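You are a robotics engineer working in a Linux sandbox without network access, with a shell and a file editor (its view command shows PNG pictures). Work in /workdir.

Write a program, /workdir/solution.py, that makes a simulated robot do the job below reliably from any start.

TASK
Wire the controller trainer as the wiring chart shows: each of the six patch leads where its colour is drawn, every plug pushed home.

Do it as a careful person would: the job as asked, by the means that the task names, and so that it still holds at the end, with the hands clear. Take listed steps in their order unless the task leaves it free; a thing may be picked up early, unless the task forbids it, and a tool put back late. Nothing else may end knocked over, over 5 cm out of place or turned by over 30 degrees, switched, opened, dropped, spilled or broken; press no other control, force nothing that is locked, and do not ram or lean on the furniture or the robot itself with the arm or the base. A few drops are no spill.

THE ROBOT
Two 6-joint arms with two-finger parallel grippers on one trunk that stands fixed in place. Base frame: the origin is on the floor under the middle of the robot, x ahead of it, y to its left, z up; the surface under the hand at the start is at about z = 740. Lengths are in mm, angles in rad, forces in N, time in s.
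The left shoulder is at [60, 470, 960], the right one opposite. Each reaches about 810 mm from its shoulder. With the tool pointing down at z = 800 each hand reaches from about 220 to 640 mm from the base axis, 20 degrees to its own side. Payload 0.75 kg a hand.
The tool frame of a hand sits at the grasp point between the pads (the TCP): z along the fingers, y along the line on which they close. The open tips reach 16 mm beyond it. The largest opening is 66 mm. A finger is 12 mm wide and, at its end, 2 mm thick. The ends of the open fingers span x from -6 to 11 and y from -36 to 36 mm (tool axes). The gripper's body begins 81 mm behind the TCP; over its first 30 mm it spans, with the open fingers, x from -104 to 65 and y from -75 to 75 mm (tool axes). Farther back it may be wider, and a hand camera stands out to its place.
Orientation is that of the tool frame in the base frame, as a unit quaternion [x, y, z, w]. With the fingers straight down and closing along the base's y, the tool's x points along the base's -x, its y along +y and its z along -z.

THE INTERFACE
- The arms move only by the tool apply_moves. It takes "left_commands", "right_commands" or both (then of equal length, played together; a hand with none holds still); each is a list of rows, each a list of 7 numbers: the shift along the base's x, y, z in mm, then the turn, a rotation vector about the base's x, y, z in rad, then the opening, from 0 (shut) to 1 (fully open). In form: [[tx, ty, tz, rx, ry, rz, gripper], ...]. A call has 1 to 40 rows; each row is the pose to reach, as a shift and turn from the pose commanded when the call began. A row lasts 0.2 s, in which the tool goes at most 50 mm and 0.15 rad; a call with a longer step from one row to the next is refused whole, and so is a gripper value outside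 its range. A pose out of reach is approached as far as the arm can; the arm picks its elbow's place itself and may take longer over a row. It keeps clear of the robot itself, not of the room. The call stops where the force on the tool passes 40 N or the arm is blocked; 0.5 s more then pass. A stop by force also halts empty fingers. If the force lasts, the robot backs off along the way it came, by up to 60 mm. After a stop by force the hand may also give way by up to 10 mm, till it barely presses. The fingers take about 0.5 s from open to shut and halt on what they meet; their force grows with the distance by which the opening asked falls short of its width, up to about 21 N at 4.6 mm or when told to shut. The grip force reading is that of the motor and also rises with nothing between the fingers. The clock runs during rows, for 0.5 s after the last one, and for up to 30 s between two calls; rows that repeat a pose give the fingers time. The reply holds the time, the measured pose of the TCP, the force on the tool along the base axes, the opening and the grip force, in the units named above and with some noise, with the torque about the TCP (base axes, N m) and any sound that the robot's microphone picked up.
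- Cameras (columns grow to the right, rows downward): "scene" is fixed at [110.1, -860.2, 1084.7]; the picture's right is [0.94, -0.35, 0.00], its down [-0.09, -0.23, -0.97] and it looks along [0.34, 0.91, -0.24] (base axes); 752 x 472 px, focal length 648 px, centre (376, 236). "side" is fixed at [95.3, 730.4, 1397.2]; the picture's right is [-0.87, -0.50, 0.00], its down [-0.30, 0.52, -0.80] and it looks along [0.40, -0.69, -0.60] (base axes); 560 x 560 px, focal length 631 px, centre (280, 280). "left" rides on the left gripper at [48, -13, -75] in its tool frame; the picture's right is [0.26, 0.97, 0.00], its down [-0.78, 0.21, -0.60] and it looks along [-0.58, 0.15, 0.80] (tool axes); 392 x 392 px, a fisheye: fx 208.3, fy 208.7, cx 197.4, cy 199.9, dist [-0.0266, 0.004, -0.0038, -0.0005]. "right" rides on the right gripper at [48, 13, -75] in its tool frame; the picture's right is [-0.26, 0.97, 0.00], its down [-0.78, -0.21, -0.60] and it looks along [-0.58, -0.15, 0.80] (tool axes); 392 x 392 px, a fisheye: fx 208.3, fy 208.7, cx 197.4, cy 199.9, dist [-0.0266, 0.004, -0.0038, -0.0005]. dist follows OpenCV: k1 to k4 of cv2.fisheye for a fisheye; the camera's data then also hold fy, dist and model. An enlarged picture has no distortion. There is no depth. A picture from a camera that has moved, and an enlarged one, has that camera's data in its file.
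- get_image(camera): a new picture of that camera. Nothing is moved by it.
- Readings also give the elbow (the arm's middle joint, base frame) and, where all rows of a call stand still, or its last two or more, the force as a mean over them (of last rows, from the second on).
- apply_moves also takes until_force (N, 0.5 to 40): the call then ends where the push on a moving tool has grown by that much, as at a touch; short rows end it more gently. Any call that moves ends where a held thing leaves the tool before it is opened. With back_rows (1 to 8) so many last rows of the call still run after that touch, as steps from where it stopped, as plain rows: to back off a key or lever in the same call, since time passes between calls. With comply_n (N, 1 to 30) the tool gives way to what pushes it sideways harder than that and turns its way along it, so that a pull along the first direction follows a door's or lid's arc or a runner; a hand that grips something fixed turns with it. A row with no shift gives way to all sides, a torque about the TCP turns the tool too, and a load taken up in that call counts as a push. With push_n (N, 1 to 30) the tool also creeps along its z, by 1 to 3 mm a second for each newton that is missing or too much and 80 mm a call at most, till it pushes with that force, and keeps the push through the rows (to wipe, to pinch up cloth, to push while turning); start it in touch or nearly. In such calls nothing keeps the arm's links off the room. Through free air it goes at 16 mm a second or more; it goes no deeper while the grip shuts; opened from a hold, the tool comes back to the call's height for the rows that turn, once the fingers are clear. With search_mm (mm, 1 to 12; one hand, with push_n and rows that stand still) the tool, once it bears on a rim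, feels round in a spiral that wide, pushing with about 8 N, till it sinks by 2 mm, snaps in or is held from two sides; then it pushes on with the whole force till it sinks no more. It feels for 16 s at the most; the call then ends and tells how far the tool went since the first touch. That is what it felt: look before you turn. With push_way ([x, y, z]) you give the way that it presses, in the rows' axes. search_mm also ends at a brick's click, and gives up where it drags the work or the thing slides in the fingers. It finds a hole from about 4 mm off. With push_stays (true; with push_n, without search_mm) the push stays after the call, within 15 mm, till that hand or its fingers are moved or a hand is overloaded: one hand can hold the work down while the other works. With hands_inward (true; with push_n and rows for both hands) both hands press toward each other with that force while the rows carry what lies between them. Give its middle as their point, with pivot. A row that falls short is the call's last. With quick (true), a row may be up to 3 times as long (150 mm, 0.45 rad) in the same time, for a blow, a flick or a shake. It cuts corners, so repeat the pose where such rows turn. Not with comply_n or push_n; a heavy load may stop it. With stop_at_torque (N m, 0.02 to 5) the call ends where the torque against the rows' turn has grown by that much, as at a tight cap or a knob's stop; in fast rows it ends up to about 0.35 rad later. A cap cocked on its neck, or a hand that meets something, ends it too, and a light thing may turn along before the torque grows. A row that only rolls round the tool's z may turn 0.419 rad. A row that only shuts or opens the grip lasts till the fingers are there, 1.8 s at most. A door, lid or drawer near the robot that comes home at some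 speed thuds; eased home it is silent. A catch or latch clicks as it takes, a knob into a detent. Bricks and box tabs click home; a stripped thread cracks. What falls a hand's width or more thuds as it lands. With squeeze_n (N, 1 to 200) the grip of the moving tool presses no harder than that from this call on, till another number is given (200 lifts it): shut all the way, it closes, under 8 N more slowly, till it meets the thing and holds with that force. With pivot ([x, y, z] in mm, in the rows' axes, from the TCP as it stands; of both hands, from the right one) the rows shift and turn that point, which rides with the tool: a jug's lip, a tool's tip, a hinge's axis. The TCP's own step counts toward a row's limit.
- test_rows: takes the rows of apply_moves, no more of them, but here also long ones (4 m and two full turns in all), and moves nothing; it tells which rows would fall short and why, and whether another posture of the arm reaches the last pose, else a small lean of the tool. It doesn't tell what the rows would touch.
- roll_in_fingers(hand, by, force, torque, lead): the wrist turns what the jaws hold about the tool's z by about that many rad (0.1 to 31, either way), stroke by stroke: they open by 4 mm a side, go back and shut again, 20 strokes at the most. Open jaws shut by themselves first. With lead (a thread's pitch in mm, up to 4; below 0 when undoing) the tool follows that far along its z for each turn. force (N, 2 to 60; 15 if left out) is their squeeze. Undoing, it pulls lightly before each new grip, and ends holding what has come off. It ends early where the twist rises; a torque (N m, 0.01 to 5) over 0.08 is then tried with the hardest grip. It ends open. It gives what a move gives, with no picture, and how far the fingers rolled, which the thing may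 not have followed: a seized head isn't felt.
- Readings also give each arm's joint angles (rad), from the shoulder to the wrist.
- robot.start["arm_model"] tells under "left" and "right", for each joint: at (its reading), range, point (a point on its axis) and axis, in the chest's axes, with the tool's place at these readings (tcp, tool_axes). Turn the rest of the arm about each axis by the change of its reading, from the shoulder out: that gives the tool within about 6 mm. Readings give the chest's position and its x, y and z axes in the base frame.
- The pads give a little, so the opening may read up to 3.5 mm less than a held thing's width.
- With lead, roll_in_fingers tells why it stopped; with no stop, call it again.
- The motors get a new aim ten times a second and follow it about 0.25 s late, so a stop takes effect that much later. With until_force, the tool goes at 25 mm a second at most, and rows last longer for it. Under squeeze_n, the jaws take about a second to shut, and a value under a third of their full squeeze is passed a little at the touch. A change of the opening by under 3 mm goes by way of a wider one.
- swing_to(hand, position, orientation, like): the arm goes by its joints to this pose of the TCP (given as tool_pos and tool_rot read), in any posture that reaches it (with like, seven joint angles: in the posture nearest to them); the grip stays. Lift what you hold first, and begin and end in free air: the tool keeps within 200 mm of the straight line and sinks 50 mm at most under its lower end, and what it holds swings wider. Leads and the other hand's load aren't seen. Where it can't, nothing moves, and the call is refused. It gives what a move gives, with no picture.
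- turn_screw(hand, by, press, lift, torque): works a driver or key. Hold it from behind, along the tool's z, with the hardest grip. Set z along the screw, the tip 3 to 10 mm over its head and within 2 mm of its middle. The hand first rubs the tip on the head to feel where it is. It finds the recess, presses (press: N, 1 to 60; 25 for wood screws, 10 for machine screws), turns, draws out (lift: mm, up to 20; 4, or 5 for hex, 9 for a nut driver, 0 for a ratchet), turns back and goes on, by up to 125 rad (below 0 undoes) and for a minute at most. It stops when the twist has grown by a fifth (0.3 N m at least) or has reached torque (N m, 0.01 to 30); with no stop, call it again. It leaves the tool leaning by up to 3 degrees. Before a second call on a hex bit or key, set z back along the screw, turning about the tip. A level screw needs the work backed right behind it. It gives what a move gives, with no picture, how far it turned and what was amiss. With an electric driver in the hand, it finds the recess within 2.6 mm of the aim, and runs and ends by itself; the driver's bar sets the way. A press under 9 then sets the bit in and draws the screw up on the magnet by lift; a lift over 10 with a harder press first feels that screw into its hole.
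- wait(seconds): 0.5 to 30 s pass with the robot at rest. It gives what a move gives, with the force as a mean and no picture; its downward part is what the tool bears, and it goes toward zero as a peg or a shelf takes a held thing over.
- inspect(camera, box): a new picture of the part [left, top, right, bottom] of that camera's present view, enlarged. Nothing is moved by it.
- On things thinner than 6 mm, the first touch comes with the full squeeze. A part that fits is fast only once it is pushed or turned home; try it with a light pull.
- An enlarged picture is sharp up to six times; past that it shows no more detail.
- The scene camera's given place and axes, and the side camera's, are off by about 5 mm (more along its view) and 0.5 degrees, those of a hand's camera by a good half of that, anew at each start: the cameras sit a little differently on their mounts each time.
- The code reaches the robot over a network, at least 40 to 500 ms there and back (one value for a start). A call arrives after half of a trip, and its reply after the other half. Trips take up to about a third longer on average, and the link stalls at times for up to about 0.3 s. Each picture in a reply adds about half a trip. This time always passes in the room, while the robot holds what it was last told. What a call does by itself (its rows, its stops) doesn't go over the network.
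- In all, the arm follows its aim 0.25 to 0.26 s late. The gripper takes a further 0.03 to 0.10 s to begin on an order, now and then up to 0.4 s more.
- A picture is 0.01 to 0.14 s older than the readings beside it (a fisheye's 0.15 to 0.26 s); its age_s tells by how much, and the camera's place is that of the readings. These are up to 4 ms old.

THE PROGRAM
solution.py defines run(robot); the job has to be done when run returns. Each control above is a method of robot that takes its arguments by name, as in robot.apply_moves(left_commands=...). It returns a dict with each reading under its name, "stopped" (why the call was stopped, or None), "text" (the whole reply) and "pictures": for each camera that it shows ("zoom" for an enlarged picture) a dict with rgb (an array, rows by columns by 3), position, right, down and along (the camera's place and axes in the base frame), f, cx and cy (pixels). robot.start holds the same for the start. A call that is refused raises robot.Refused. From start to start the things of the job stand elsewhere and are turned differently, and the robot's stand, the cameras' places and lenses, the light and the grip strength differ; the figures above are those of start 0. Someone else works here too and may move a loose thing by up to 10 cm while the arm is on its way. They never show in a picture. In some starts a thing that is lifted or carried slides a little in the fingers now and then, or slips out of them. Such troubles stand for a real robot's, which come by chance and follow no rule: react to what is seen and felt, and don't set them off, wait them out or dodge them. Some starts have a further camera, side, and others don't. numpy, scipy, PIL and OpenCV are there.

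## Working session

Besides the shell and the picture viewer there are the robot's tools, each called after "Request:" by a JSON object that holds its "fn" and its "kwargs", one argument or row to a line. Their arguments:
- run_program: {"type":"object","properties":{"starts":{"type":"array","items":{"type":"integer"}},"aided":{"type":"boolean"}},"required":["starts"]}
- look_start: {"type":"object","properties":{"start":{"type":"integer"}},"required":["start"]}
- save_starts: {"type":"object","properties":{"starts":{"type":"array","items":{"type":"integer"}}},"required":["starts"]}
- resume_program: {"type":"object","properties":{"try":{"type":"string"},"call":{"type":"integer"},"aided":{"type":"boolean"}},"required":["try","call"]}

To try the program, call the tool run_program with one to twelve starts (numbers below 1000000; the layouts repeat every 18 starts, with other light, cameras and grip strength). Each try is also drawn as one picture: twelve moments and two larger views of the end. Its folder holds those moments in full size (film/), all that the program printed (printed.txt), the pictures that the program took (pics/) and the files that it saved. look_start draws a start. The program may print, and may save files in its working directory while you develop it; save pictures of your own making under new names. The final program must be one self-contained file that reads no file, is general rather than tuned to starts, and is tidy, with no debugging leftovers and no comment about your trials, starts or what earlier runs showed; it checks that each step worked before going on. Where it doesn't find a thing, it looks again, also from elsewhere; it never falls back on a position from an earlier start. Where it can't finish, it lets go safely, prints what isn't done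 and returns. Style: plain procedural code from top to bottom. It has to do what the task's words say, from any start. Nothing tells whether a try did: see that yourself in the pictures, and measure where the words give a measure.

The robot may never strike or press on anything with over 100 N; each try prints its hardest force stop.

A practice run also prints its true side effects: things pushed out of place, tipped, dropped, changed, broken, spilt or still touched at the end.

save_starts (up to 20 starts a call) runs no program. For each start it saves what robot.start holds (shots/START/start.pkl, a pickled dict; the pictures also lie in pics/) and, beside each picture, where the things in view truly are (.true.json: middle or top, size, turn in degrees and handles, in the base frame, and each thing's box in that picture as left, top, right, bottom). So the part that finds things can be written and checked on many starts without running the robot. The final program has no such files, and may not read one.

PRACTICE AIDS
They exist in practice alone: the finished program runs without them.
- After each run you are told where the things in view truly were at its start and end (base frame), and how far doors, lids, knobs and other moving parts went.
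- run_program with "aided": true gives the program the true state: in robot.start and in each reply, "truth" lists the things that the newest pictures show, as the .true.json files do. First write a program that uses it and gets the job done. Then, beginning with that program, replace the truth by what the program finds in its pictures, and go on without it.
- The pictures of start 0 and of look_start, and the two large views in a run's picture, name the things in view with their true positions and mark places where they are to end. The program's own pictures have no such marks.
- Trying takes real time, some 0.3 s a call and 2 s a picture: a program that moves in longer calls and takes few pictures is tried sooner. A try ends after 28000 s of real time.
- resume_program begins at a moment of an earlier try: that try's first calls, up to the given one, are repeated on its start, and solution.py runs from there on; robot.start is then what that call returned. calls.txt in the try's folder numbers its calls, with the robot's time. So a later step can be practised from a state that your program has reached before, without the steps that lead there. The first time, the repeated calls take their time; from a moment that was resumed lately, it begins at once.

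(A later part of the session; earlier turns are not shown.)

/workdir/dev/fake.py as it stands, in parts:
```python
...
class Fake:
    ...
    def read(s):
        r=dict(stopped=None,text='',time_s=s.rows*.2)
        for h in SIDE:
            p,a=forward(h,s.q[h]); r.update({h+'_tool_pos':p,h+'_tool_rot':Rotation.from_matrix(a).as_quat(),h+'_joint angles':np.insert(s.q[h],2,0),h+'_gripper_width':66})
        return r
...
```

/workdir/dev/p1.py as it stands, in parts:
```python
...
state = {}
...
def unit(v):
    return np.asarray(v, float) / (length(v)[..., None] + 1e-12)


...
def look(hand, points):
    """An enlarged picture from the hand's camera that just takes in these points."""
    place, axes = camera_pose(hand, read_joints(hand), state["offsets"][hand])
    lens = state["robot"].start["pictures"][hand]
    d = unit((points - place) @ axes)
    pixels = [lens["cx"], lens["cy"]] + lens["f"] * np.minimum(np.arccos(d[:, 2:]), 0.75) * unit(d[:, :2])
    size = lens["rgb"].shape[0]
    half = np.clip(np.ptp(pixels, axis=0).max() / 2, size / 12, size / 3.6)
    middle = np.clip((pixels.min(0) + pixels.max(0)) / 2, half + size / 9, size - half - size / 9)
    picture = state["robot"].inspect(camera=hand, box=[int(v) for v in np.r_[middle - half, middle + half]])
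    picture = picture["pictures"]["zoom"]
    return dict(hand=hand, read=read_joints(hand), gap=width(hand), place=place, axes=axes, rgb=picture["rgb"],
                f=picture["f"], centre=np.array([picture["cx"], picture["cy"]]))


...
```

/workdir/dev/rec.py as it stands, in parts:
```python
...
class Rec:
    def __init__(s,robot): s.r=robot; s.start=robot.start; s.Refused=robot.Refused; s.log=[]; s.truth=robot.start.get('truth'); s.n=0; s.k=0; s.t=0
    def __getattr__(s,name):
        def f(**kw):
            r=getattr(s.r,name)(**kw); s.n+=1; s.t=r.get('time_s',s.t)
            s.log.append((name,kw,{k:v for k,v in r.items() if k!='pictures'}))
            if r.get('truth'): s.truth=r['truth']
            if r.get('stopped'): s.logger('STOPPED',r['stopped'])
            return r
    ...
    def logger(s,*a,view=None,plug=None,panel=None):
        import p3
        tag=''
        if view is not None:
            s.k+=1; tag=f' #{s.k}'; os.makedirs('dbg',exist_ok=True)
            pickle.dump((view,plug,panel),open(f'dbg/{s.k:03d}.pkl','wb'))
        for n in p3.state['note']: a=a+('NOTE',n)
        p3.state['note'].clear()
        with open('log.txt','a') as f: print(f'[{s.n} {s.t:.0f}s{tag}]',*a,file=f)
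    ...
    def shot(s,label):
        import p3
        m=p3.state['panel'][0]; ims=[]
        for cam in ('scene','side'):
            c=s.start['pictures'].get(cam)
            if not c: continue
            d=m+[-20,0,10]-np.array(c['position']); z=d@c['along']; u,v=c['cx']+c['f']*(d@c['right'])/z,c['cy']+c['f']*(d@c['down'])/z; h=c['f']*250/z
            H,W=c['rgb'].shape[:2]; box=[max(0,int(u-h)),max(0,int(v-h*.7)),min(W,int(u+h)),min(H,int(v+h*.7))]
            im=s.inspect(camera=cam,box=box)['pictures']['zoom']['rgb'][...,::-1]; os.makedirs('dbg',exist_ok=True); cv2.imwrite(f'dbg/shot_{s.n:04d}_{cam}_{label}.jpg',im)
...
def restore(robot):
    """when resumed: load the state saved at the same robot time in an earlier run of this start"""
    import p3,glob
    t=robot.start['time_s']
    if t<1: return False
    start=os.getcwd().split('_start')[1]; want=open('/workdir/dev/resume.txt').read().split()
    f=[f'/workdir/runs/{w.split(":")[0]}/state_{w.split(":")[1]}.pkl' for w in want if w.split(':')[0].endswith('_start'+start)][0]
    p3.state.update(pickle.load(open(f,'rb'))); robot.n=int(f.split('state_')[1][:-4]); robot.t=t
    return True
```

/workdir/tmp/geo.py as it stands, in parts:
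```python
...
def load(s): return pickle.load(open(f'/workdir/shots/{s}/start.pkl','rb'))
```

```bash
cd /workdir/dev; cat p2.py p3.py
```

```text
from p1 import *
#CUT


def outline_mask(view, solids):
    """A mask of the picture: 0 where one of these convex solids, given by its corners, lies."""
    mask = np.ones(view["rgb"].shape[:2], np.uint8)
    for corners in solids:
        hull = cv2.convexHull(np.clip(project(view, np.array(corners, float)), -9000, 9000).astype(np.int32))
        cv2.fillConvexPoly(mask, hull, 0)
    return mask


def in_sight(view, margin=0.025):
    """A mask of the picture: 1 where the hand's own fingers do not hide the room."""
    eye, camera = mount(view["hand"], state["offsets"][view["hand"]][6:])
    solids = [[(x, side * (view["gap"] / 2 + y), z) for x0, x1, thick, z in part for x in (x0, x1) for y in (0, thick)]
              for side in (1, -1) for part in (FINGER[:4], FINGER[3:])]
    solids.append(list(itertools.product((-25, 22), (-60, 60), (-72, -78))))
    mask = outline_mask(dict(view, place=eye, axes=camera), solids)
    return (cv2.distanceTransform(mask, cv2.DIST_L2, 3) > margin * view["f"]).astype(np.float32)


def flatten(view, middle, axes, half, step, shown=1):
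    """A plane as seen square on, with a mask of what is in sight. Rows run along its x, columns along its y."""
    x, y = (step * np.arange(-int(h / step), int(h / step) + 1) for h in half)
    pixels = project(view, middle + x[:, None, None] * axes[:, 0] + y[None, :, None] * axes[:, 1])
    shrink = step * view["f"] / length(middle - view["place"])
    image = cv2.GaussianBlur(view["rgb"].astype(np.float32), (0, 0), max(0.3, 0.35 * shrink))
    return sample(image, pixels), (sample(in_sight(view) * shown, pixels) > 0.99).astype(np.float32)


def edges_along(values):
    """For each row of samples: where it changes most, as a fraction of the row, and by how much."""
    rows = np.arange(len(values))
    k = np.clip(values.argmax(1), 1, values.shape[1] - 2)
    before, peak, after = values[rows, k - 1], values[rows, k], values[rows, k + 1]
    shift = np.clip(0.5 * (before - after) / np.minimum(before - 2 * peak + after, -1e-9), -1, 1)
    return (k + shift + 1) / (values.shape[1] + 1), peak


# ---------------------------------------------------------------- the trainer

def contrast(image, mask):
    """Local light and dark of a flattened picture, whatever the exposure."""
    grey = np.log(image.mean(-1) + 8)
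    around = cv2.GaussianBlur(grey * mask, (0, 0), 5) / (cv2.GaussianBlur(mask, (0, 0), 5) + 1e-6)
    return cv2.GaussianBlur(np.tanh(3 * (grey - around)) * mask, (0, 0), 0.8)


def drawn_panel():
    """The trainer's top as it is known before it has been seen: light fields with dark rings."""
    x, y = np.meshgrid(np.arange(-100, 101, 2.0), np.arange(-134, 135, 2.0), indexing="ij")
    image = np.where((np.abs(x) > 31) & (np.abs(x) < 86) & (np.abs(y) < 125), 200, 130)
    image[(np.abs(x) > 58) & (np.abs(x) < 83) & (np.abs(y) < 120)] = 140
    for socket in SOCKETS:
        image[np.hypot(x - socket[0], y - socket[1]) < RING] = 55
    return contrast(image[..., None].astype(np.float32), np.ones(x.shape, np.float32))


def match_panel(view, middle, axes, reach, swing):
    """Slides and turns the panel's pattern over the picture, near a pose; gives the best pose."""
    pattern = state["pattern"]
    half = np.array(pattern.shape) - 1.0 + reach
    best = (-np.inf, middle, axes)
    for angle in np.arange(-swing, swing + 0.01, 0.04):
        turned = axes @ about_z(angle)
        image, mask = flatten(view, middle, turned, half, 2)
        covered = cv2.matchTemplate(mask, pattern ** 2, cv2.TM_CCORR) + 0.1 * (pattern ** 2).sum()
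        scores = cv2.matchTemplate(contrast(image, mask), pattern, cv2.TM_CCORR) / covered ** 0.75
        if scores.max() > best[0]:
            shift = 2 * (np.array(np.unravel_index(scores.argmax(), scores.shape)) - np.array(scores.shape) // 2)
            best = (scores.max(), middle + turned[:, :2] @ shift, turned)
    return best[1:]


def likeness(view, middle, axes):
    """How well the picture agrees with the panel's pattern at this pose, from -1 to 1."""
    image, mask = flatten(view, middle, axes, np.array(state["pattern"].shape) - 1.0, 2)
    seen, pattern = contrast(image, mask), state["pattern"] * mask
    return (seen * pattern).sum() / np.sqrt((seen ** 2).sum() * (pattern ** 2).sum() + 1e-6)


def fit_rings(view, middle, axes, reaches=(6, 4, 2.5, 2), stiff=0.02):
    """Refines the panel's pose on the rims of its rings; also gives the share of each rim that fits."""
    outward = np.tile([about_z(a)[:, 0] for a in np.arange(32) * np.pi / 16], (12, 1))
    centres = np.repeat(SOCKETS, 32, 0)
    grey = cv2.GaussianBlur(view["rgb"].astype(np.float32).mean(-1), (0, 0), 0.7)
    mask = in_sight(view)
    pivot = SOCKETS[np.argmin(length((middle + SOCKETS @ axes.T - view["place"]) @ view["axes"][:, :2]))]

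    def moved(x):
        turned = turn(x[3:] / 100) @ axes
        return middle + axes @ pivot - turned @ pivot + x[:3], turned

    def misfit(x, index, directions, weight):
        m, a = moved(x)
        eye, d = (view["place"] - m) @ a, directions @ a
        return np.r_[weight * (length(eye - d * eye[2] / d[:, 2:] - centres[index]) - RING), stiff * x * np.repeat([0.2, 1], 3)]

    x = np.zeros(6)
    for reach in reaches:
        m, a = moved(x)
        radii = np.r_[RING + np.linspace(-reach, reach, 21), RING - 3, RING + 2.5]
        pixels = project(view, m + (centres[:, None] + radii[:, None] * outward[:, None]) @ a.T)
        values = sample(grey, pixels) + 5
        where, _ = edges_along(values[:, 2:21] - values[:, :19])
        dark, light = np.minimum(values[:, 21], values[:, :11].min(1)), values[:, [20, 22]].max(1)
        index = np.flatnonzero((sample(mask, pixels).min(1) > 0.99) & (light > 1.5 * dark))
        span = (pixels[:, 20] - pixels[:, 0])[index]
        rim = index, rays(view, pixels[index, 0] + where[index, None] * span), np.minimum(1, length(span) / (3 * reach))
        x = least_squares(misfit, x, args=rim, loss="cauchy", f_scale=reach / 8).x
    return (*moved(x), np.bincount(index[np.abs(misfit(x, *rim)[:-6]) < 0.4] // 32, minlength=12) / 32)


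def locate_panel(view, middle, axes, reach, swing):
    """The panel's pose in a picture, with the share of each ring's rim that fits and its likeness."""
    middle, axes, _ = fit_rings(view, *match_panel(view, middle, axes, reach, swing), reaches=(6, 4))
    options = []
    for columns in (0, -1, 1, -2, 2):
        found = fit_rings(view, middle + 42 * columns * axes[:, 1], axes, reaches=(3, 2))
        options.append((*found, likeness(view, *found[:2])))
    return max(options, key=lambda option: option[3] + 0.05 * option[2].sum())


def calibrate(sightings):
    """Finds the joints' offsets, the cameras' places on the hands and the trainer's pose from rings that were seen."""
    spread = np.tile([0.015, 0.008, 0.008, 0.04, 0.025, 0.025, 3, 3, 3], 2)

    def unpack(x):
        offsets = dict(zip(SIDE, (x[4:] * spread).reshape(2, 9)))
        return offsets, (x[:3] + UP * (TABLE_Z + TRAINER_HEIGHT), about_z(x[3] / 100))

    def misfit(x):
        offsets, (middle, axes) = unpack(x)
        errors = [x[4:], x[2:3] / 4]
        for hand, read, sockets, directions in sightings:
            eye, camera = camera_pose(hand, read, offsets[hand])
            errors.append(np.cross(middle + SOCKETS[sockets] @ axes.T - eye, directions @ camera.T).ravel() / 0.8)
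        return np.concatenate(errors)

    middle, axes = state["panel"]
    guess = np.r_[middle[:2], 0, 100 * heading(axes[:, 0]), np.zeros(18)]
    state["offsets"], state["panel"] = unpack(least_squares(misfit, guess, loss="soft_l1", f_scale=2).x)
    state['rms']=np.sqrt(np.mean(misfit(least_squares(misfit, guess, loss="soft_l1", f_scale=2).x)[19:]**2))*.8


def sight_trainer(hand, q, middle, axes, reach, swing, rings):
    """Looks at the trainer from these joint angles; gives the picture and what it shows, if so many rings are in it."""
    if not travel(hand, q, table_z() + 160):
        return None
    view = look(hand, around(middle, 130 + reach))
    middle, axes, shares, alike = locate_panel(view, middle, axes, reach + 10, swing)
    state['views'].append((view, middle, axes, shares, alike))
    sockets = np.flatnonzero(shares > 0.6)
    return (view, middle, axes, sockets) if alike > 0.7 and len(sockets) >= rings and axes[2, 2] > 0.98 else None


def find_trainer():
    """Finds the trainer, learns its look and calibrates both arms on it; tells whether that worked."""
    state["pattern"] = drawn_panel()
    level = TABLE_Z + TRAINER_HEIGHT
    places = [("right", 440, -20), ("right", 440, -170), ("left", 440, 110), ("left", 420, 270), ("right", 420, -330)]
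    while places:
        hand, x, y = places.pop(0)
        park(OTHER[hand])
        target = np.array([x, y, level])
        options = view_poses(hand, target, 370)
        found = options and sight_trainer(hand, options[0], target, np.eye(3), 170, 0.52, 6)
        for q in (view_poses(hand, found[1], 320)[:5] if found else []):
            if len(found[3]) < 12:
                found = sight_trainer(hand, q, found[1], found[2], 60, 0.08, 12) or found
        if found and len(found[3]) == 12:
            break
    else:
        return False
    state["panel"] = found[1] * FLAT + level * UP, about_z(heading(found[2][:, 0]))
    sightings, flats = [], []
    for hand in (hand, OTHER[hand]):
        park(OTHER[hand])
        visited = [joints(hand)]
        for distance, slant in ((300, 0.25), (250, 0.5), (260, 0), (230, 0.75), (280, 0.25), (240, 0.5), (0, 0)):
            if found:
                view, middle, axes, sockets = found
                directions = unit(middle + SOCKETS[sockets] @ axes.T - view["place"]) @ view["axes"]
                sightings.append((view["hand"], view["read"], sockets, directions))
                calibrate(sightings)
                flats.append(flatten(view, middle, axes, np.array(state["pattern"].shape) - 1.0, 2))
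                state["pattern"] = sum(contrast(*flat) for flat in flats) / np.maximum(sum(m for _, m in flats), 1)
            options = distance and view_poses(hand, state["panel"][0], distance, (slant, slant + 0.25))
            found = None
            if options:
                visited.append(max(options, key=lambda q: min(np.abs(q - v).sum() for v in visited)))
                found = sight_trainer(hand, visited[-1], *state["panel"], 45, 0.08, 6)
        if sum(sighting[0] == hand for sighting in sightings) < 3:
            return False
    state['sightings']=sightings
    return True


def begin(robot):
    level = TABLE_Z + TRAINER_HEIGHT
    state.clear()
    state.update(robot=robot, reading=robot.start, gap={hand: OPENING for hand in SIDE},
                 offsets={hand: np.zeros(9) for hand in SIDE}, seated={}, wood={}, loose={}, views=[], note=[],
                 panel=(np.array([450.0, 0, level]), np.eye(3)),
                 chart=(np.array([800.0, 0, 800]), np.eye(3), np.array([160.0, 350, 250])))
from p2 import *
#CUT


# ---------------------------------------------------------------- seeing plugs

def tints(rgb):
    """Red against green, blue against green and lightness, as logarithms."""
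    log = np.log(rgb + np.float32(10))
    return np.stack([log[..., 0] - log[..., 1], log[..., 2] - log[..., 1], 0.5 * log.mean(-1)], -1)


def box_corners(middle, axes, half):
    return middle + np.array(list(itertools.product(*zip(-half, half)))) @ axes.T


def top_view(view, middle, radius):
    """The level plane through a point from above: tints against the wood, and a mask of where loose things show."""
    panel, axes = state["panel"]
    solids = [box_corners(panel + axes @ (SOCKETS[socket] + 22 * UP), axes, np.array([7, 7, 24]))
              for socket in state["seated"]]
    on_table = middle[2] < panel[2] - 20
    if on_table:
        solids += [box_corners(panel + axes @ TRAINER_MIDDLE, axes, TRAINER_HALF + 2), box_corners(*state["chart"])]
    image, mask = flatten(view, middle, np.eye(3), (radius, radius), STEP, outline_mask(view, solids))
    image = tints(image)
    if on_table and mask.sum() > 0.3 * mask.size:
        state["wood"].setdefault(view["hand"], []).append(np.median(image[mask > 0], axis=0))
    image -= np.median(state["wood"].get(view["hand"], [WOOD]), axis=0)
    light = np.where(mask > 0, image[..., 2], np.median(image[mask > 0, 2]) if mask.any() else 0)
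    image[..., 2] -= cv2.medianBlur(np.clip(128 + 128 * light, 0, 255).astype(np.uint8), 45) / 128 - 1
    return image, mask


def share_of(colour, image):
    """How much each pixel looks like a lead of this colour, from 0 to 1."""
    tint, (least, greatest) = np.float32(COLOURS[colour][:2]), COLOURS[colour][2:]
    chroma, light = image[..., :2], image[..., 2]
    amount = np.clip(chroma @ tint / (tint @ tint), 0, 2)
    stray = length(chroma - amount[..., None] * tint) / (0.12 + 0.15 * length(tint))
    return np.minimum(amount, 1) * np.exp(-stray ** 2) * np.clip(1 + np.minimum(light - least, greatest - light) / 0.12, 0, 1)


def plug_pattern(angle):
    """Weights that add up to 1 over a lying plug, and to less over a cable or a broad patch of its colour."""
    x, y = np.meshgrid(*[STEP * np.arange(-28, 29)] * 2, indexing="ij")
    s, across = 30 - x * np.cos(angle) - y * np.sin(angle), np.abs(y * np.cos(angle) - x * np.sin(angle))
    parts = ((0.45, 15, 44, 0, 3), (0.45, 15, 44, 3, 5.3), (0.2, 46, 62, 0, 2), (-0.6, 2, 11.5, 2.5, 8),
             (-0.2, 2, 11.5, 0, 2.5), (-0.8, 12, 44, 8.5, 12), (-0.3, 50, 62, 5, 9))
    masks = [(weight, (s0 <= s) & (s <= s1) & (a0 <= across) & (across < a1)) for weight, s0, s1, a0, a1 in parts]
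    return sum(weight * mask / mask.sum() for weight, mask in masks).astype(np.float32) / 1.1


def spot_plugs(view, colour, middle, radius):
    """Likely plugs of a colour that lie level about a point: their score, tip and pin direction, the best first."""
    image, mask = top_view(view, middle, radius)
    share = share_of(colour, image)
    angles = np.arange(36) * np.pi / 18
    scores = np.array([cv2.filter2D(share * mask, -1, np.maximum(pattern, 0))
                       + cv2.filter2D(np.maximum(share * mask, 0.2 - mask), -1, np.minimum(pattern, 0))
                       for pattern in map(plug_pattern, angles)])
    best, found = scores.max(0), []
    while best.max() > 0.25 and len(found) < 4:
        row, column = np.unravel_index(best.argmax(), best.shape)
        pin = about_z(angles[scores[:, row, column].argmax()])[:, 0]
        place = middle + STEP * np.array([row - len(best) // 2, column - len(best) // 2, 0])
        found.append((best.max(), place + 30 * pin, pin))
        ends = [(int(column + k * pin[1] / STEP), int(row + k * pin[0] / STEP)) for k in (-22, 18)]
        cv2.line(best, *ends, 0, int(18 / STEP))
    return found


def plug_outline(tip, pin, eye, last):
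    """Points on a plug's outline as seen from an eye, up to a distance from its tip, and their outward directions."""
    side = unit(np.cross(pin, eye - tip))
    front = np.cross(side, pin)
    s = np.r_[3:12, 16:44, 44.8, 45.5, 46.2, 49:57]
    s = s[s < last, None]
    radius = np.interp(s, *PLUG.T)
    slope = np.interp(s + 0.5, *PLUG.T) - np.interp(s - 0.5, *PLUG.T)
    arc = np.radians(np.r_[-60:61:8])[:, None]
    points = [tip - s * pin + radius * side, tip - s * pin - radius * side,
              tip - 14 * pin + 5.2 * (np.sin(arc) * side + np.cos(arc) * front), tip + np.c_[[-0.4, 0, 0.4]] * side]
    return np.vstack(points), unit(np.vstack([slope * pin + side, slope * pin - side, np.tile(pin, (len(arc) + 3, 1))]))


def fit_plug(view, tip, pin, last=57, reaches=(4, 2, 1, 0.7), firm=(0.03, 0.05)):
    """Fits a plug's outline to the picture, holding its distance and its pitch as firmly as told.

    Gives the share of the outline that fits, the tip and the pin's direction.
    """
    if "tints" not in view:
        rgb = view["rgb"].astype(np.float32) + 20
        view.update(tints=cv2.GaussianBlur(tints(rgb) * np.float32([1, 1, 2.5]), (0, 0), 0.9), mask=in_sight(view, 0.005))
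    eye = view["place"]
    sight = unit(tip - 25 * pin - eye)
    side = unit(np.cross(pin, sight))
    frame = np.array([side, np.cross(sight, side), sight])
    hold = np.array([0.01, 0.01, firm[0], 0.01, firm[1]])

    def moved(x):
        way = unit(pin + (x[3] * side + x[4] * np.cross(side, pin)) / 25)
        return tip - 25 * pin + x[:3] @ frame + 25 * way, way

    def errors(x, edges, normals):
        return ((project(view, plug_outline(*moved(x), eye, last)[0]) - edges) * normals).sum(1)

    x = np.zeros(5)
    for reach in reaches:
        points, outward = plug_outline(*moved(x), eye, last)
        offsets = np.linspace(-1, 1, int(12 * reach) + 5)
        pixels = project(view, points[:, None] + reach * offsets[:, None] * outward[:, None])
        values = sample(view["tints"], pixels)
        where, strength = edges_along(length(values[:, 2:] - values[:, :-2]) * np.exp(-0.5 * offsets[1:-1] ** 2))
        span = pixels[:, -1] - pixels[:, 0]
        seen = sample(view["mask"], pixels).min(1) > 0.99
        edges = pixels[:, 0] + where[:, None] * span, 2 * reach * span / (length(span)[:, None] ** 2 + 1e-6)
        weight = np.clip(strength / 0.045, 0, 1) * seen
        error = errors(x, *edges)
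        slopes = np.transpose([(errors(x + step, *edges) - error) / 0.01 for step in 0.01 * np.eye(5)])
        change = np.zeros(5)
        for scale in reach / np.array([2, 3, 4, 6, 6, 6]):
            trust = slopes.T * weight ** 2 / (1 + ((error + slopes @ change) / scale) ** 2)
            change = -np.linalg.solve(trust @ slopes + np.diag(hold ** 2), trust @ error + hold ** 2 * x)
        x = x + change
    fits = (np.abs(errors(x, *edges)) < 0.25) & (weight > 0.4)
    sides = fits[:-19].sum() / max(seen[:-19].sum(), 0.5 * len(seen[:-19]))
    return (0.6 * sides + 0.4 * fits[-19:].mean(), *moved(x))
```

```bash
cd /workdir/dev; cat p5.py p6.py
```

```text
from p4 import *
#CUT


# ---------------------------------------------------------------- finding loose plugs

def body(plug):
    """The middle of a plug, which is given by its tip and the direction of its pin."""
    return plug[0] - 30 * plug[1]


def rest_level(point):
    """The height of a plug's axis when it lies at this place, on the table or on the trainer."""
    middle, axes = state["panel"]
    local = (point - middle) @ axes - TRAINER_MIDDLE
    return 6.05 + (middle[2] if (np.abs(local[:2]) < TRAINER_HALF[:2]).all() else table_z())


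def likely_plugs(view, colour, middle, radius):
    """Candidates for loose plugs of a colour about a point, on the table and on the trainer."""
    found = []
    for level in {rest_level(point) for point in [*around(middle, radius), *around(middle, radius / 2), middle]}:
        found += [(score, (tip, pin)) for score, tip, pin in spot_plugs(view, colour, middle * FLAT + level * UP, radius)
                  if score > 0.4 and rest_level(tip - 30 * pin) == level]
    return sorted(found, key=lambda candidate: -candidate[0])


def at_rest(plug, eye):
    """Slides a plug along the line of sight till it bears on what is under it, unless it clearly hangs in the air."""
    tip, pin = plug
    lowest = min(tip[2] - s * pin[2] - radius * length(pin * FLAT) for s, radius in PLUG)
    gap, sight = lowest - rest_level(body(plug)) + 6.05, body(plug) - eye
    return (tip - sight * gap / sight[2] if gap < 0.04 * length(sight) else tip), pin


def confirm_plug(hand, colour, plug):
    """Takes a close picture of a lying plug and fits its outline; gives its exact pose, or None if it is not one."""
    view = look(hand, around(body(plug), 45))
    spotted = [other for _, other in likely_plugs(view, colour, body(plug), 60) if length(body(other) - body(plug)) < 25]
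    options = [(0, *plug)]
    for other in spotted[:2]:
        for pitch in (0, 0.25, 0.5):
            pin = turn(np.cross(UP, other[1]) * pitch) @ other[1]
            share, tip, pin = fit_plug(view, *at_rest((body(other) + 30 * pin + 30 * pitch * UP, pin), body(other) + 9000 * UP),
                                       firm=(0.002 * length(body(other) - view["place"]), 0.1))
            options.append((share - 0.1 * pitch, tip, pin))
    share, *plug = max(options, key=lambda option: option[0])
    rested = at_rest(plug, view["place"])
    log('confirm', colour, round(share, 2), body(rested), np.degrees(heading(plug[1])).round(), 'pitch', np.degrees(-np.arcsin(plug[1][2])).round(), 'slid', (rested[0]-plug[0])[2].round(1), view=view, plug=plug)
    return rested if share > 0.55 else None


def view_spot(spot, radius):
    """Looks down on a place with the nearer hand that can; gives the picture, or None."""
    for hand in sorted(SIDE, key=lambda hand: length(spot - shoulder(hand)) + 0.3 * length(spot - pose(hand)[0])):
        options = view_poses(hand, spot, 300)
        if options:
            make_room(hand, spot)
            if travel(hand, options[0], table_z() + 180):
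                return look(hand, around(spot, radius))
    return None


def make_room(hand, spot):
    """Parks the other hand unless it is well away from this one's work."""
    other = pose(OTHER[hand])[0]
    if SIDE[hand] * (min(spot, pose(hand)[0], key=lambda point: SIDE[hand] * point[1])[1] - other[1]) < 450:
        park(OTHER[hand])


def search_spots():
    """Places that together cover the table round the trainer."""
    middle = state["panel"][0] * FLAT + UP * (table_z() + 6)
    return [middle + [x, y, 0] for x, y in ((-60, 230), (70, 260), (70, 410), (-70, 410), (-150, 0), (-60, -230),
                                            (70, -260), (70, -410), (-70, -410), (60, 0), (-170, 180), (-170, -180))]


def find_plugs(colour, count):
    """So many loose plugs of a colour: sought where they were last seen, then everywhere."""
    found = []
    hints = [body(plug) for plug in state["loose"].get(colour, [])]
    spots = ([np.mean(hints, axis=0)] if len(hints) > 1 and length(hints[0] - hints[1]) < 130 else []) + hints
    spots += sorted(search_spots(), key=lambda spot: min([length(spot - hint) for hint in hints], default=0))
    for spot in spots:
        if any(length(spot - body(plug)) < 15 for plug in found):
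            continue
        view = view_spot(spot, 170)
        for _, plug in likely_plugs(view, colour, spot, 190)[:4] if view else []:
            if all(length(body(plug) - body(other)) > 11 for other in found):
                plug = confirm_plug(view["hand"], colour, plug)
                if plug and all(length(body(plug) - body(other)) > 9 for other in found):
                    found.append(plug)
            if len(found) == count:
                state["loose"][colour] = found
                return found
    state["loose"][colour] = found
    return found


def survey():
    """Looks the table over and notes where each lead's plugs seem to lie."""
    seen = {colour: [] for colour in COLOURS}
    for spot in search_spots()[:9]:
        view = view_spot(spot, 190)
        for colour in COLOURS if view else []:
            seen[colour] += likely_plugs(view, colour, spot, 180)
    for colour, candidates in seen.items():
        plugs = []
        for _, plug in sorted(candidates, key=lambda candidate: -candidate[0]):
            if all(length(body(plug) - body(other)) > 18 for other in plugs):
                plugs.append(plug)
        state["loose"][colour] = plugs[:2]


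# ---------------------------------------------------------------- planning grasps

def grasp_pose(plug, grasp):
    """The tool pose that holds a lying plug; the fingertips go down to what it lies on, unless it stands well up.

    A grasp is the angle from the fingers to the pin, the roll about the plug and the turn about the fingers.
    """
    (tip, pin), (angle, roll, flip) = plug, grasp
    axes = about_z(heading(pin)) @ about_y(-np.arcsin(pin[2])) @ turn([roll, 0, 0]) @ about_y(np.pi / 2 + angle) @ about_z(flip)
    place = tip - GRIP_AT * pin - axes @ PAD
    return place * FLAT + UP * max(floor_height(plug, axes), place[2] - 5), axes


def floor_height(plug, axes):
    """The tool's height when the open fingertips touch what a plug lies on."""
    return rest_level(body(plug)) - 6.05 - (hand_points("left", GRASP_GAP)[:4] @ axes[2]).min()


def way_out(hand, place, axes):
    """The direction in which the open hand comes to a grasp and leaves it, or None: along the fingers if there is room."""
    points = place + hand_points(hand, GRASP_GAP)[8:] @ axes.T
    needed = min(free_space(points).min(), 25) - 1
    for way in (-axes[:, 2], unit(UP - axes[:, 2]), UP):
        if (way[2] > 0.5 and joint_room(inverse(hand, place + 60 * way, axes)) > 0.05
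                and min(free_space(points + back * way).min() for back in (20, 40, 65)) > needed):
            return way
    return None


def grasp_cost(hand, plug, grasp):
    """How awkward a grasp is; infinite where the arm can't do it."""
    place, axes = grasp_pose(plug, grasp)
    q = inverse(hand, place, axes)
    if joint_room(q) < 0.06:
        return np.inf
    free = clearance(hand, q, GRASP_GAP, skip=8)
    if rest_level(body(plug)) < table_z() + 20:
        free = min(free, free_space(place + hand_points(hand, GRASP_GAP)[:8] @ axes.T).min())
    if free < 4 or way_out(hand, place, axes) is None:
        return np.inf
    return 3 * abs(grasp[1]) + 4 * max(0, 0.25 - joint_room(q)) + max(0, 20 - free) / 10


def ready_grasp(hand, plug):
    """The best grasp after which the plug can be turned upright and plugged in, with its cost."""
    return min((grasp_cost(hand, plug, grasp) + 4 * abs(grasp[0] - READY_ANGLE), grasp)
               for grasp in itertools.product(READY_ANGLE + np.array([0, -0.09, 0.09]), (0, -0.15, 0.15, -0.3, 0.3), [np.pi]))


def socket_place(socket):
    middle, axes = state["panel"]
    return middle + axes @ SOCKETS[socket]


def upright_pose(held, point, bearing):
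    """The tool pose that puts a held plug's tip at a point, pin down, with the fingers pointing along a bearing."""
    axes = turn_onto(held[1], -UP)
    axes = about_z(bearing - heading(axes[:, 2])) @ axes
    return point - axes @ held[0], axes


def best_bearing(hand, socket, held=None):
    """The best direction from which a hand plugs into a socket, with its cost."""
    pin = about_y(READY_ANGLE)[:, 2]
    held = held or (PAD + GRIP_AT * pin, pin)
    point, options = socket_place(socket), [(np.inf, 0)]
    for bearing in np.arange(-2.4, 2.41, 0.08):
        low, high = (inverse(hand, *upright_pose(held, point + height * UP, bearing)) for height in (-14, 70))
        room = min(joint_room(low), joint_room(high))
        if room > 0.04:
            eye = camera_pose(hand, low, np.r_[np.zeros(6), state["offsets"][hand][6:]])[0]
            free = clearance(hand, low, RELEASE_GAP, skip=8)
            hidden = free_space(np.linspace(eye, point + 20 * UP, 12)[1:-2]).min() < 6
            if free > 3:
                options.append((4 * max(0, 0.35 - room) + max(0, 18 - free) / 5 + hidden + 0.3 * abs(low[3]), bearing))
    return min(options)


def staging_places():
    """Plug poses on the table before and beside the trainer."""
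    middle, axes = state["panel"]
    spots = [(x, y) for x in (-125, -150, -175) for y in range(-240, 241, 40)]
    spots += [(x, side * y) for x in (-80, -40, 0) for y in (180, 210, 240) for side in (1, -1)]
    return [(middle + axes @ [x, y, 6.05 - TRAINER_HEIGHT] + 30 * pin, pin)
            for x, y in spots for pin in (about_z(angle)[:, 0] for angle in np.arange(-5, 6) * 0.35)]


def plan_move(colour, plug, taker, socket):
    """A hand, a grasp and a place to lay the plug, so that the taker can plug it in from there, or at least reach it."""
    grasps = list(itertools.product(np.radians([50, 65, 90, 115, 130]), (0, -0.3, 0.3), (0, np.pi)))
    picks = [(cost, hand, grasp) for hand in SIDE for grasp in grasps for cost in [grasp_cost(hand, plug, grasp)]
             if cost < np.inf]
    others = [other for name, plugs in state["loose"].items() for other in plugs if other is not plug]
    anchors = [socket_place(seated) for seated, name in state["seated"].items() if name == colour]
    places = []
    for place in staging_places():
        ends = np.array([place[0], place[0] - 75 * place[1]])
        crowd = sum(max(0, 60 - length(body(place) - body(other))) / 12 for other in others)
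        crowd += sum(max(0, 30 - length(body(place) - body(other) + back * other[1])) / 25
                     for other in others for back in (60, 100, 140))
        strain = max(length(ends[1] - anchor) for anchor in anchors + [socket_place(socket)])
        if free_space(ends).min() > 15 and strain < 260:
            cost = min(grasp_cost(taker, place, (READY_ANGLE, 0, np.pi)), 8 + grasp_cost(taker, place, (np.pi / 2, 0, 0)))
            edge = max(0, -(body(place) - state["panel"][0]) @ state["panel"][1][:, 0] - 150) / 25
            places.append((cost + crowd + edge + strain / 100 + abs(wrap(heading(place[1]) - heading(plug[1]))) / 2, place))
    best = (np.inf, None, None, None)
    for cost, place in sorted(places, key=lambda option: option[0]):
        for pick_cost, hand, grasp in picks:
            if cost + pick_cost < best[0]:
                total = cost + pick_cost + grasp_cost(hand, place, grasp)
                best = (total, hand, grasp, place) if total < best[0] else best
    return best
from p5 import *
#CUT


# ---------------------------------------------------------------- handling plugs

def holding(hand):
    return 9.5 < width(hand) < 12.6


def in_room(hand, held):
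    """A held plug's pose in the room, from its pose in the tool frame."""
    place, axes = pose(hand)
    return place + axes @ held[0], axes @ held[1]


def in_hand(hand, plug):
    """A plug's pose in the tool frame, centred between the pads."""
    place, axes = pose(hand)
    return (plug[0] - place) @ axes * [1, 0, 1], unit(plug[1] @ axes * [1, 0, 1])


def lower(hand, place, axes):
    """Comes straight down to a pose, so that the fingertips just bear on what may be under them."""
    for _ in range(3):
        glide(hand, place + 7 * UP, axes, step=6)
        if length((pose(hand)[0] - place) * FLAT) < 1.7:
            break
    for _ in range(3):
        glide(hand, place - 2 * UP, axes, step=4)
        if pose(hand)[0][2] - place[2] < 1.5 or state["reading"][hand + "_ft_force"][2] > 4 or state["reading"]["stopped"]:
            break


def withdraw(hand):
    """Opens the fingers a little and draws them away from a plug."""
    set_gap(hand, RELEASE_GAP)
    place, axes = pose(hand)
    way = way_out(hand, place, axes)
    glide(hand, place + 40 * (UP if way is None else way) + 12 * UP, step=10)


def pick(hand, colour, plug, grasp):
    """Picks up a lying plug; gives its pose in the tool frame, or None."""
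    make_room(hand, body(plug))
    set_gap(hand, GRASP_GAP)
    place, axes = grasp_pose(plug, grasp)
    way = way_out(hand, place, axes)
    if not travel(hand, inverse(hand, place + 65 * way, axes), table_z() + 160):
        return None
    for back in (45, 26):
        glide(hand, place + back * way, axes, step=8)
        seen = confirm_plug(hand, colour, plug)
        if not seen and back == 45:
            return None
        plug = seen or plug
        place, axes = grasp_pose(plug, grasp)
        if grasp_cost(hand, plug, grasp) == np.inf:
            return None
    lower(hand, place, axes)
    error = pose(hand)[0] - place
    log('down', error @ about_z(heading(plug[1])), np.degrees(turn_of(axes.T @ pose(hand)[1])), state["reading"][hand + "_ft_force"])
    if length(error) > 7:
        withdraw(hand)
        return None
    set_gap(hand, 0)
    place, axes = pose(hand)
    above = place[2] - floor_height(plug, axes)
    held = in_hand(hand, (plug[0] + UP * (above if above < 2 else 0), plug[1]))
    log('grip', width(hand), held[0], np.degrees(np.arctan2(held[1][0], held[1][2])).round())
    if holding(hand):
        glide(hand, place + 55 * UP)
        if holding(hand):
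            return held
    withdraw(hand)
    return None


def see_held(hand, held, known):
    """Measures how a plug sits in the fingers. A known pose is kept unless the plug has clearly slid."""
    place, axes = pose(hand)
    tip, pin = in_room(hand, held)
    view = look(hand, around(tip - 12 * pin, 24))
    options = [fit_plug(view, tip + along * pin + across * axes[:, 1], pin, last=30, firm=(0.4, 0.3))
               for along, across in ((0, 0), (4, 0), (-4, 0), (0, 2.5), (0, -2.5))]
    kept = fit_plug(view, tip, pin, last=30, reaches=(0.7, 0.7), firm=(2, 2))[0]
    options.append((kept + 0.25 if known else 0.5, tip, pin))
    share, tip, pin = max(options, key=lambda option: option[0])
    log('held', round(kept, 2), round(max(o[0] for o in options[:-1]), 2), (tip - place) @ axes, np.degrees(np.arctan2(pin @ axes[:, 0], pin @ axes[:, 2])).round(1), np.degrees(pin @ axes[:, 1]).round(1), view=view, plug=(tip, pin))
    return (tip - place) @ axes, pin @ axes


def lay_down(hand, held, plug, grasp):
    """Lays a held plug down at a pose; gives the pose in which it was left."""
    make_room(hand, body(plug))
    place, axes = grasp_pose(plug, grasp)
    if travel(hand, inverse(hand, place + 40 * UP, axes), table_z() + 110):
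        glide(hand, place + 4 * UP, axes, step=8)
    laid = in_room(hand, held)
    withdraw(hand)
    return laid[0] * FLAT + UP * rest_level(body(laid)), unit(laid[1] * FLAT)


def see_socket(hand, socket, reach):
    """Where a socket is, as the hand's camera sees it now; None if the panel can't be made out."""
    middle, axes = state["sighted"]
    view = look(hand, around(middle + axes @ SOCKETS[socket], reach))
    middle, axes, shares = fit_rings(view, middle, axes, reaches=(5, 3, 2) if reach > 60 else (3, 2, 1.5), stiff=0.05)
    log('socket', shares[socket].round(2), shares.sum().round(1), middle + axes @ SOCKETS[socket] - socket_place(socket), np.degrees(turn_of(axes @ state['panel'][1].T)), view=view, panel=(middle, axes))
    if shares[socket] < 0.3 and shares.sum() < 1.5:
        return None
    state["sighted"] = middle, axes
    return middle + axes @ SOCKETS[socket]


def plug_in(hand, colour, held, socket):
    """Carries a held plug to its socket and pushes it home; tells whether it snapped in."""
    held = see_held(hand, held, False)
    cost, bearing = best_bearing(hand, socket, held)
    log('bearing', hand, socket, round(cost, 1), np.degrees(bearing).round())
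    if cost == np.inf:
        return False
    target = socket_place(socket)
    make_room(hand, target)
    if not travel(hand, inverse(hand, *upright_pose(held, target + 70 * UP, bearing)), table_z() + 170):
        return False
    state["sighted"] = state["panel"]
    for height in (45, 22, 8, 5, 4, 4):
        if not holding(hand):
            return False
        glide(hand, *upright_pose(held, target + height * UP, bearing), step=8)
        if height > 6:
            seen = see_socket(hand, socket, 90 if height > 30 else 45)
            target = target if seen is None else seen
        if height > 20:
            held = see_held(hand, held, True)
        tip, pin = in_room(hand, held)
        log('aim', height, (tip - target) @ about_z(bearing), np.degrees(pin[:2]))
        if height < 10 and length((tip - target) * FLAT) < 0.8 and tip[2] - target[2] < 9:
            break
    see_held(hand, held, True)
    state['robot'].snap('before push')
    send(hand, [read_pose(hand)] * 3, push_n=12, search_mm=4, push_way=[0, 0, -1])
    text = state["reading"]["text"]
    log('push', (in_room(hand, held)[0] - target) @ about_z(bearing), width(hand), state['reading'][hand + '_ft_force'], [x[:70] for x in text.split('\n') if not x.startswith(('left_', 'right_', 'chest', 'time_s', 'left j', 'right j'))])
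    see_held(hand, held, True)
    return "snap" in text


def put_back(hand, held):
    """Lays a plug that could not be plugged in down on the table."""
    withdraw(hand)


def connect(colour, socket):
    """One attempt to bring a loose plug of this colour into a socket; tells whether it is in."""
    plugs = find_plugs(colour, 2 - list(state["seated"].values()).count(colour))
    if not plugs:
        return False
    reach = {hand: best_bearing(hand, socket)[0] for hand in SIDE}
    cost, hand, grasp, plug = min(((cost + reach[hand], hand, grasp, plug) for hand in SIDE for plug in plugs
                                   for cost, grasp in [ready_grasp(hand, plug)]), key=lambda option: option[0])
    log('plan', colour, socket, reach, round(cost, 1), hand, np.degrees(grasp).round())
    if cost == np.inf:
        taker = min(reach, key=reach.get)
        (cost, hand, grasp, place), plug = min(((plan_move(colour, plug, taker, socket), plug) for plug in plugs),
                                               key=lambda option: option[0][0])
        log('move', round(cost, 1), hand, grasp and np.degrees(grasp).round(), place and body(place), place and np.degrees(heading(place[1])).round())
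        held = hand and pick(hand, colour, plug, grasp)
        if held:
            state["loose"][colour] = [lay_down(hand, held, place, grasp)] + [other for other in plugs if other is not plug]
        return False
    held = pick(hand, colour, plug, grasp)
    if not held:
        return False
    if not plug_in(hand, colour, held, socket):
        put_back(hand, held)
        return False
    withdraw(hand)
    state["seated"][socket] = colour
    state["loose"][colour] = [other for other in plugs if other is not plug]
    return True
```

```bash
cd /workdir/dev; cat p4.py; cat dbg.py calls.py; cd ../runs/013_start4; ls; sed -n 50,64p calls.txt
```

```text
from p3 import *
#CUT


# ---------------------------------------------------------------- the chart

def locate_chart(view):
    """The pose of the panel's drawing on the chart, or None. The drawing is a little larger than the panel."""
    shrunk = dict(view, place=view["place"] / CHART_SCALE)
    panel = state["panel"][0]
    poses = [match_panel(shrunk, np.array([x, panel[1], table_z() + 146]) / CHART_SCALE,
                         about_z(yaw) @ about_y(-CHART_LEAN), (20, 170), 0)
             for x in panel[0] + np.arange(170, 400, 14) for yaw in np.arange(-0.4, 0.41, 0.1)]
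    poses = [fit_rings(shrunk, *found)[:2] for found in sorted(poses, key=lambda found: -likeness(shrunk, *found))[:3]]
    middle, axes = max(poses, key=lambda found: likeness(shrunk, *found))
    state['note'].append(('chart',round(likeness(shrunk, middle, axes),2),(middle*CHART_SCALE).round(),np.degrees([heading(-axes[:,2]),np.arccos(axes[2,2])]).round()))
    return (middle * CHART_SCALE, axes) if likeness(shrunk, middle, axes) > 0.5 else None


def read_dots(view, middle, axes):
    """The tints of the drawn sockets that are in sight, against the drawing as a whole."""
    image, mask = flatten(view, middle, axes * CHART_SCALE, (90, 130), 1)
    image = tints(image)
    image -= np.median(image[mask > 0], axis=0) + [-COLOURS["white"][0], -COLOURS["white"][1], 0]
    spots = [np.s_[int(x) + 87:int(x) + 94, int(y) + 127:int(y) + 134] for x, y, _ in SOCKETS]
    return {socket: np.median(image[spot], axis=(0, 1)) for socket, spot in enumerate(spots) if mask[spot].all()}


def pair_dots(dots):
    """The two sockets of each colour, or None if the dots' colours are not clear."""
    shares = np.array([share_of(colour, np.array([dots[socket] for socket in sorted(dots)])) for colour in COLOURS])
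    ends, sockets = linear_sum_assignment(np.repeat(shares, 2, axis=0), maximize=True)
    state['note'].append(shares[ends // 2, sockets].round(2))
    if shares[ends // 2, sockets].min() < 0.35:
        return None
    return dict(zip(COLOURS, np.sort(sockets.reshape(-1, 2)).tolist()))


def read_chart(hand):
    """Finds the chart and reads which sockets each colour joins; None if it can't be read."""
    target, dots = state["panel"][0] * FLAT + [260, 0, table_z() + 130], {}
    for attempt in range(8):
        park(OTHER[hand])
        options = view_poses(hand, target, 330, (0.9, 1.05, 1.2))
        if options and travel(hand, options[attempt // 2 * 3 % len(options)], table_z() + 200):
            view = look(hand, around(target, 250))
            found = locate_chart(view)
            if found:
                target, axes = found
                state["chart"] = target + axes @ CHART_MIDDLE, axes, CHART_HALF
                dots.update(read_dots(view, target, axes))
                wiring = len(dots) == len(SOCKETS) and pair_dots(dots)
                if wiring:
                    return wiring
        hand = OTHER[hand]
    return None
# usage: dbg.py run_start k1 k2 ... | run_start shots [camera]
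import sys,glob,pickle
from p3 import *
run=glob.glob(f'/workdir/runs/{sys.argv[1]}*')[0]; ims=[]
if sys.argv[2]=='shots':
    fs=sorted(glob.glob(run+'/dbg/shot*'+(sys.argv[3] if len(sys.argv)>3 else '')+'*'))
    if len(sys.argv)>4: fs=fs[int(sys.argv[4]):int(sys.argv[5])]
    for f in fs:
        im=cv2.resize(cv2.imread(f),(520,364),interpolation=cv2.INTER_AREA); cv2.putText(im,f.split('shot_')[1][:-4],(3,14),0,.5,(0,255,255),1); ims.append(im)
    n=3
else:
    ks=[k for a in sys.argv[2:] for k in (range(int(a.split('-')[0]),int(a.split('-')[-1])+1))]
    for k in ks:
        view,plug,panel=pickle.load(open(f'{run}/dbg/{k:03d}.pkl','rb')); im=view['rgb'][...,::-1].copy(); P=[]
        if plug is not None: P=plug_outline(*plug,view['place'],57)[0]
        if panel is not None: P=np.vstack([panel[0]+around(s,9)@panel[1].T for s in SOCKETS])
        if len(P):
            for p in project(view,P): cv2.circle(im,tuple(np.clip(p,-999,999).astype(int)),1,(255,0,255),-1)
        cv2.putText(im,str(k),(3,14),0,.5,(0,255,255),1); ims.append(im)
    n=4
while len(ims)%n and len(ims)>n: ims.append(ims[0]*0)
cv2.imwrite('/workdir/tmp/a.png',np.vstack([np.hstack(ims[i:i+n]) for i in range(0,len(ims),n)]))
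import sys,pickle,glob
from p1 import *
np.set_printoptions(precision=2,suppress=True,linewidth=220)
st,log=pickle.load(open(glob.glob(f'/workdir/runs/{sys.argv[1]}*')[0]+'/calls.pkl','rb'))
for i in range(int(sys.argv[2])-1,int(sys.argv[3])):
    name,kw,r=log[i]
    if 'left_tool_pos' not in r: continue
    h='left' if 'left_commands' in kw else 'right'; state['reading']=r; rows=np.array(kw.get(h+'_commands',[[0]*7]))
    print(i+1,h[0],len(rows),rows[-1,:3].round(),read_pose(h)[0].round(),read_joints(h),np.round(r[h+'_ft_force']),r[h+'_gripper_width'],[x[:230] for x in r['text'].split('\n') if not x.startswith(('left_','right_','chest','time_s','left joints','right joints'))])
calls.pkl
calls.txt
dbg
film
film.png
log.txt
pics
printed.txt
solution.py
state_117.pkl
state_139.pkl
state_180.pkl
state_202.pkl
state_225.pkl
state_248.pkl
state_270.pkl
state_292.pkl
state_314.pkl
state_57.pkl
state_98.pkl
50 171.2 s apply_moves
51 171.4 s inspect
52 177.1 s apply_moves
53 177.3 s inspect
54 182.5 s apply_moves
55 182.7 s inspect
56 186.8 s apply_moves
57 187.0 s inspect
58 191.8 s apply_moves
59 192.0 s inspect
60 192.8 s inspect
61 193.2 s inspect
62 194.9 s apply_moves
63 203.6 s apply_moves
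64 205.2 s apply_moves
```

View /workdir/start0/pics/000_side.png

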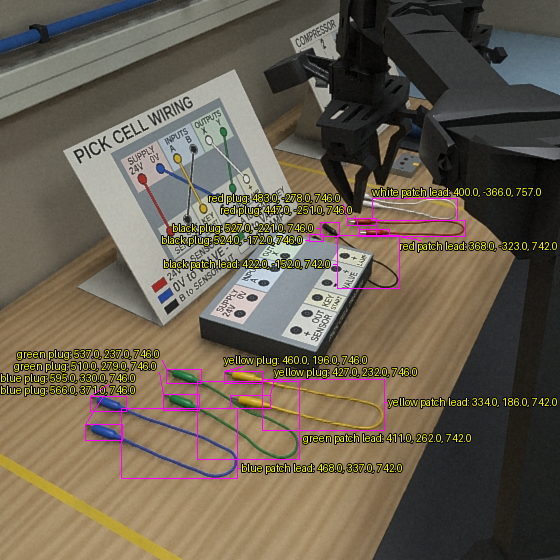

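```bash
cd /workdir/dev; ls ../runs/013_start4/pics | head -8; cat ../runs/013_start4/pics/000_left.json; echo
python - <<'E'
import re
s=open('p1.py').read()
s=s.replace('''    lens = state["robot"].start["pictures"][hand]
    d = unit((points - place) @ axes)
    pixels = [lens["cx"], lens["cy"]] + lens["f"] * np.minimum(np.arccos(d[:, 2:]), 0.75) * unit(d[:, :2])
    size = lens["rgb"].shape[0]
''','''    centre, focus, size = state["lens"][hand]
    d = unit((points - place) @ axes)
    pixels = centre + focus * np.minimum(np.arccos(d[:, 2:]), 0.75) * unit(d[:, :2])
''')
open('p1.py','w').write(s)
s=open('p2.py').read()
s=s.replace('''np.array([160.0, 350, 250])))
''','''np.array([160.0, 350, 250])))
    state["lens"] = {hand: ([picture["cx"], picture["cy"]], picture["f"], len(picture["rgb"]))
                     for hand, picture in robot.start["pictures"].items()}
''')
open('p2.py','w').write(s)
s=open('rec.py').read()
s=s.replace('''    t=robot.start['time_s']
    if t<1: return False''','''    t=robot.start.get('time_s',99)
    if t<1: return False''')
s=s.replace('''robot.n=int(f.split('state_')[1][:-4]); robot.t=t
''','''robot.n=int(f.split('state_')[1][:-4]); robot.t=t
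    import json
    cams={c:json.load(open(g)) for c in ('left','right','scene','side') for g in glob.glob(os.path.dirname(f)+f'/pics/000_{c}.json')}
    if 'left' not in p3.state['lens']: p3.state['lens']={h:([cams[h]['cx'],cams[h]['cy']],cams[h]['f'],392) for h in ('left','right')}
    if 'cams' in p3.state: robot.cams=p3.state['cams']
    else: robot.cams={c:dict(v,size=(472,752) if c=='scene' else (560,560)) for c,v in cams.items() if c in('scene','side')}; p3.state['cams']=robot.cams
    p3.state['reading']=robot.wait(seconds=0.5)
''')
s=s.replace('''s.n=0; s.k=0; s.t=0
''','''s.n=0; s.k=0; s.t=0; s.cams={c:dict({k:x for k,x in v.items() if k!='rgb'},size=v['rgb'].shape[:2]) for c,v in robot.start.get('pictures',{}).items() if c in('scene','side')}
''')
s=s.replace("c=s.start['pictures'].get(cam)","c=s.cams.get(cam)").replace("H,W=c['rgb'].shape[:2]","H,W=c['size']")
s=s.replace("        import p3\n        pickle.dump({k:v","        import p3\n        p3.state['cams']=s.cams\n        pickle.dump({k:v")
open('rec.py','w').write(s)
E
sed -i 's/robot.start\["pictures"\].items()}/robot.start.get("pictures", {}).items()}/' p2.py; cat rec.py | head -8
```

```text
000_left.json
000_left.png
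000_right.json
000_right.png
000_scene.json
000_scene.png
000_side.json
000_side.png
{"position": [318.0, 190.7, 1117.9], "right": [-0.2543, 0.9671, 0.0117], "down": [0.7811, 0.1982, 0.5921], "along": [0.5703, 0.1596, -0.8058], "f": 208.3, "cx": 197.4, "cy": 199.9, "fy": 208.7, "dist": [-0.0266, 0.004, -0.0038, -0.0005], "model": "fisheye", "age_s": 0.199}
import pickle, numpy as np, cv2, os, time
np.set_printoptions(precision=1,suppress=True,linewidth=250)
class Rec:
    def __init__(s,robot): s.r=robot; s.start=robot.start; s.Refused=robot.Refused; s.log=[]; s.truth=robot.start.get('truth'); s.n=0; s.k=0; s.t=0; s.cams={c:dict({k:x for k,x in v.items() if k!='rgb'},size=v['rgb'].shape[:2]) for c,v in robot.start.get('pictures',{}).items() if c in('scene','side')}
    def __getattr__(s,name):
        def f(**kw):
            r=getattr(s.r,name)(**kw); s.n+=1; s.t=r.get('time_s',s.t)
            s.log.append((name,kw,{k:v for k,v in r.items() if k!='pictures'}))
```

Request:
{"fn": "resume_program", "kwargs": {
  "try": "013_start4",
  "call": 57,
  "aided": true
}}

```text
start 4: the program ran to its end; ended at 384 s after 96 calls; force stops 0; side effects: none; picture: runs/014_start4/film.png
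truly, at the start (base frame, mm): red patch lead middle [256.0, -202.0, 742.0]; red plug middle [359.0, -193.0, 746.0], turned -98.0 degrees; red plug middle [377.0, -239.0, 746.0], turned -98.0 degrees; blue patch lead middle [428.0, 387.0, 742.0]; blue plug middle [528.0, 365.0, 746.0], turned -112.0 degrees; blue plug middle [534.0, 316.0, 746.0], turned -112.0 degrees; black patch lead middle [264.0, -129.0, 742.0]; black plug middle [366.0, -110.0, 746.0], turned -92.0 degrees; black plug middle [388.0, -154.0, 746.0], turned -92.0 degrees; yellow patch lead middle [337.0, 273.0, 742.0]; yellow plug middle [436.0, 301.0, 746.0], turned -87.0 degrees; yellow plug middle [463.0, 259.0, 746.0], turned -87.0 degrees; green patch lead middle [265.0, 384.0, 742.0]; green plug middle [368.0, 383.0, 746.0], turned -103.0 degrees; green plug middle [382.0, 336.0, 746.0], turned -103.0 degrees; white patch lead middle [286.0, -358.0, 742.0]
truly, at the end (base frame, mm): red patch lead middle [256.0, -202.0, 742.0]; red plug middle [359.0, -193.0, 746.0], turned -98.0 degrees; red plug middle [377.0, -239.0, 746.0], turned -98.0 degrees; blue patch lead middle [428.0, 387.0, 742.0]; blue plug middle [528.0, 365.0, 746.0], turned -112.0 degrees; blue plug middle [534.0, 316.0, 746.0], turned -112.0 degrees; black patch lead middle [334.0, 16.0, 802.0]; black plug middle [281.0, -124.0, 746.0], turned -15.0 degrees; black plug middle [440.0, 62.0, 805.0], turned 172.0 degrees; yellow patch lead middle [401.0, 144.0, 801.0]; yellow plug middle [437.0, 103.0, 805.0], turned 117.0 degrees; yellow plug middle [472.0, 247.0, 751.0], turned 109.0 degrees; green patch lead middle [265.0, 384.0, 742.0]; green plug middle [368.0, 383.0, 746.0], turned -103.0 degrees; green plug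 middle [382.0, 336.0, 746.0], turned -103.0 degrees; white patch lead middle [286.0, -358.0, 742.0]
{2: 'yellow', 3: 'black'} 6.291343232
```

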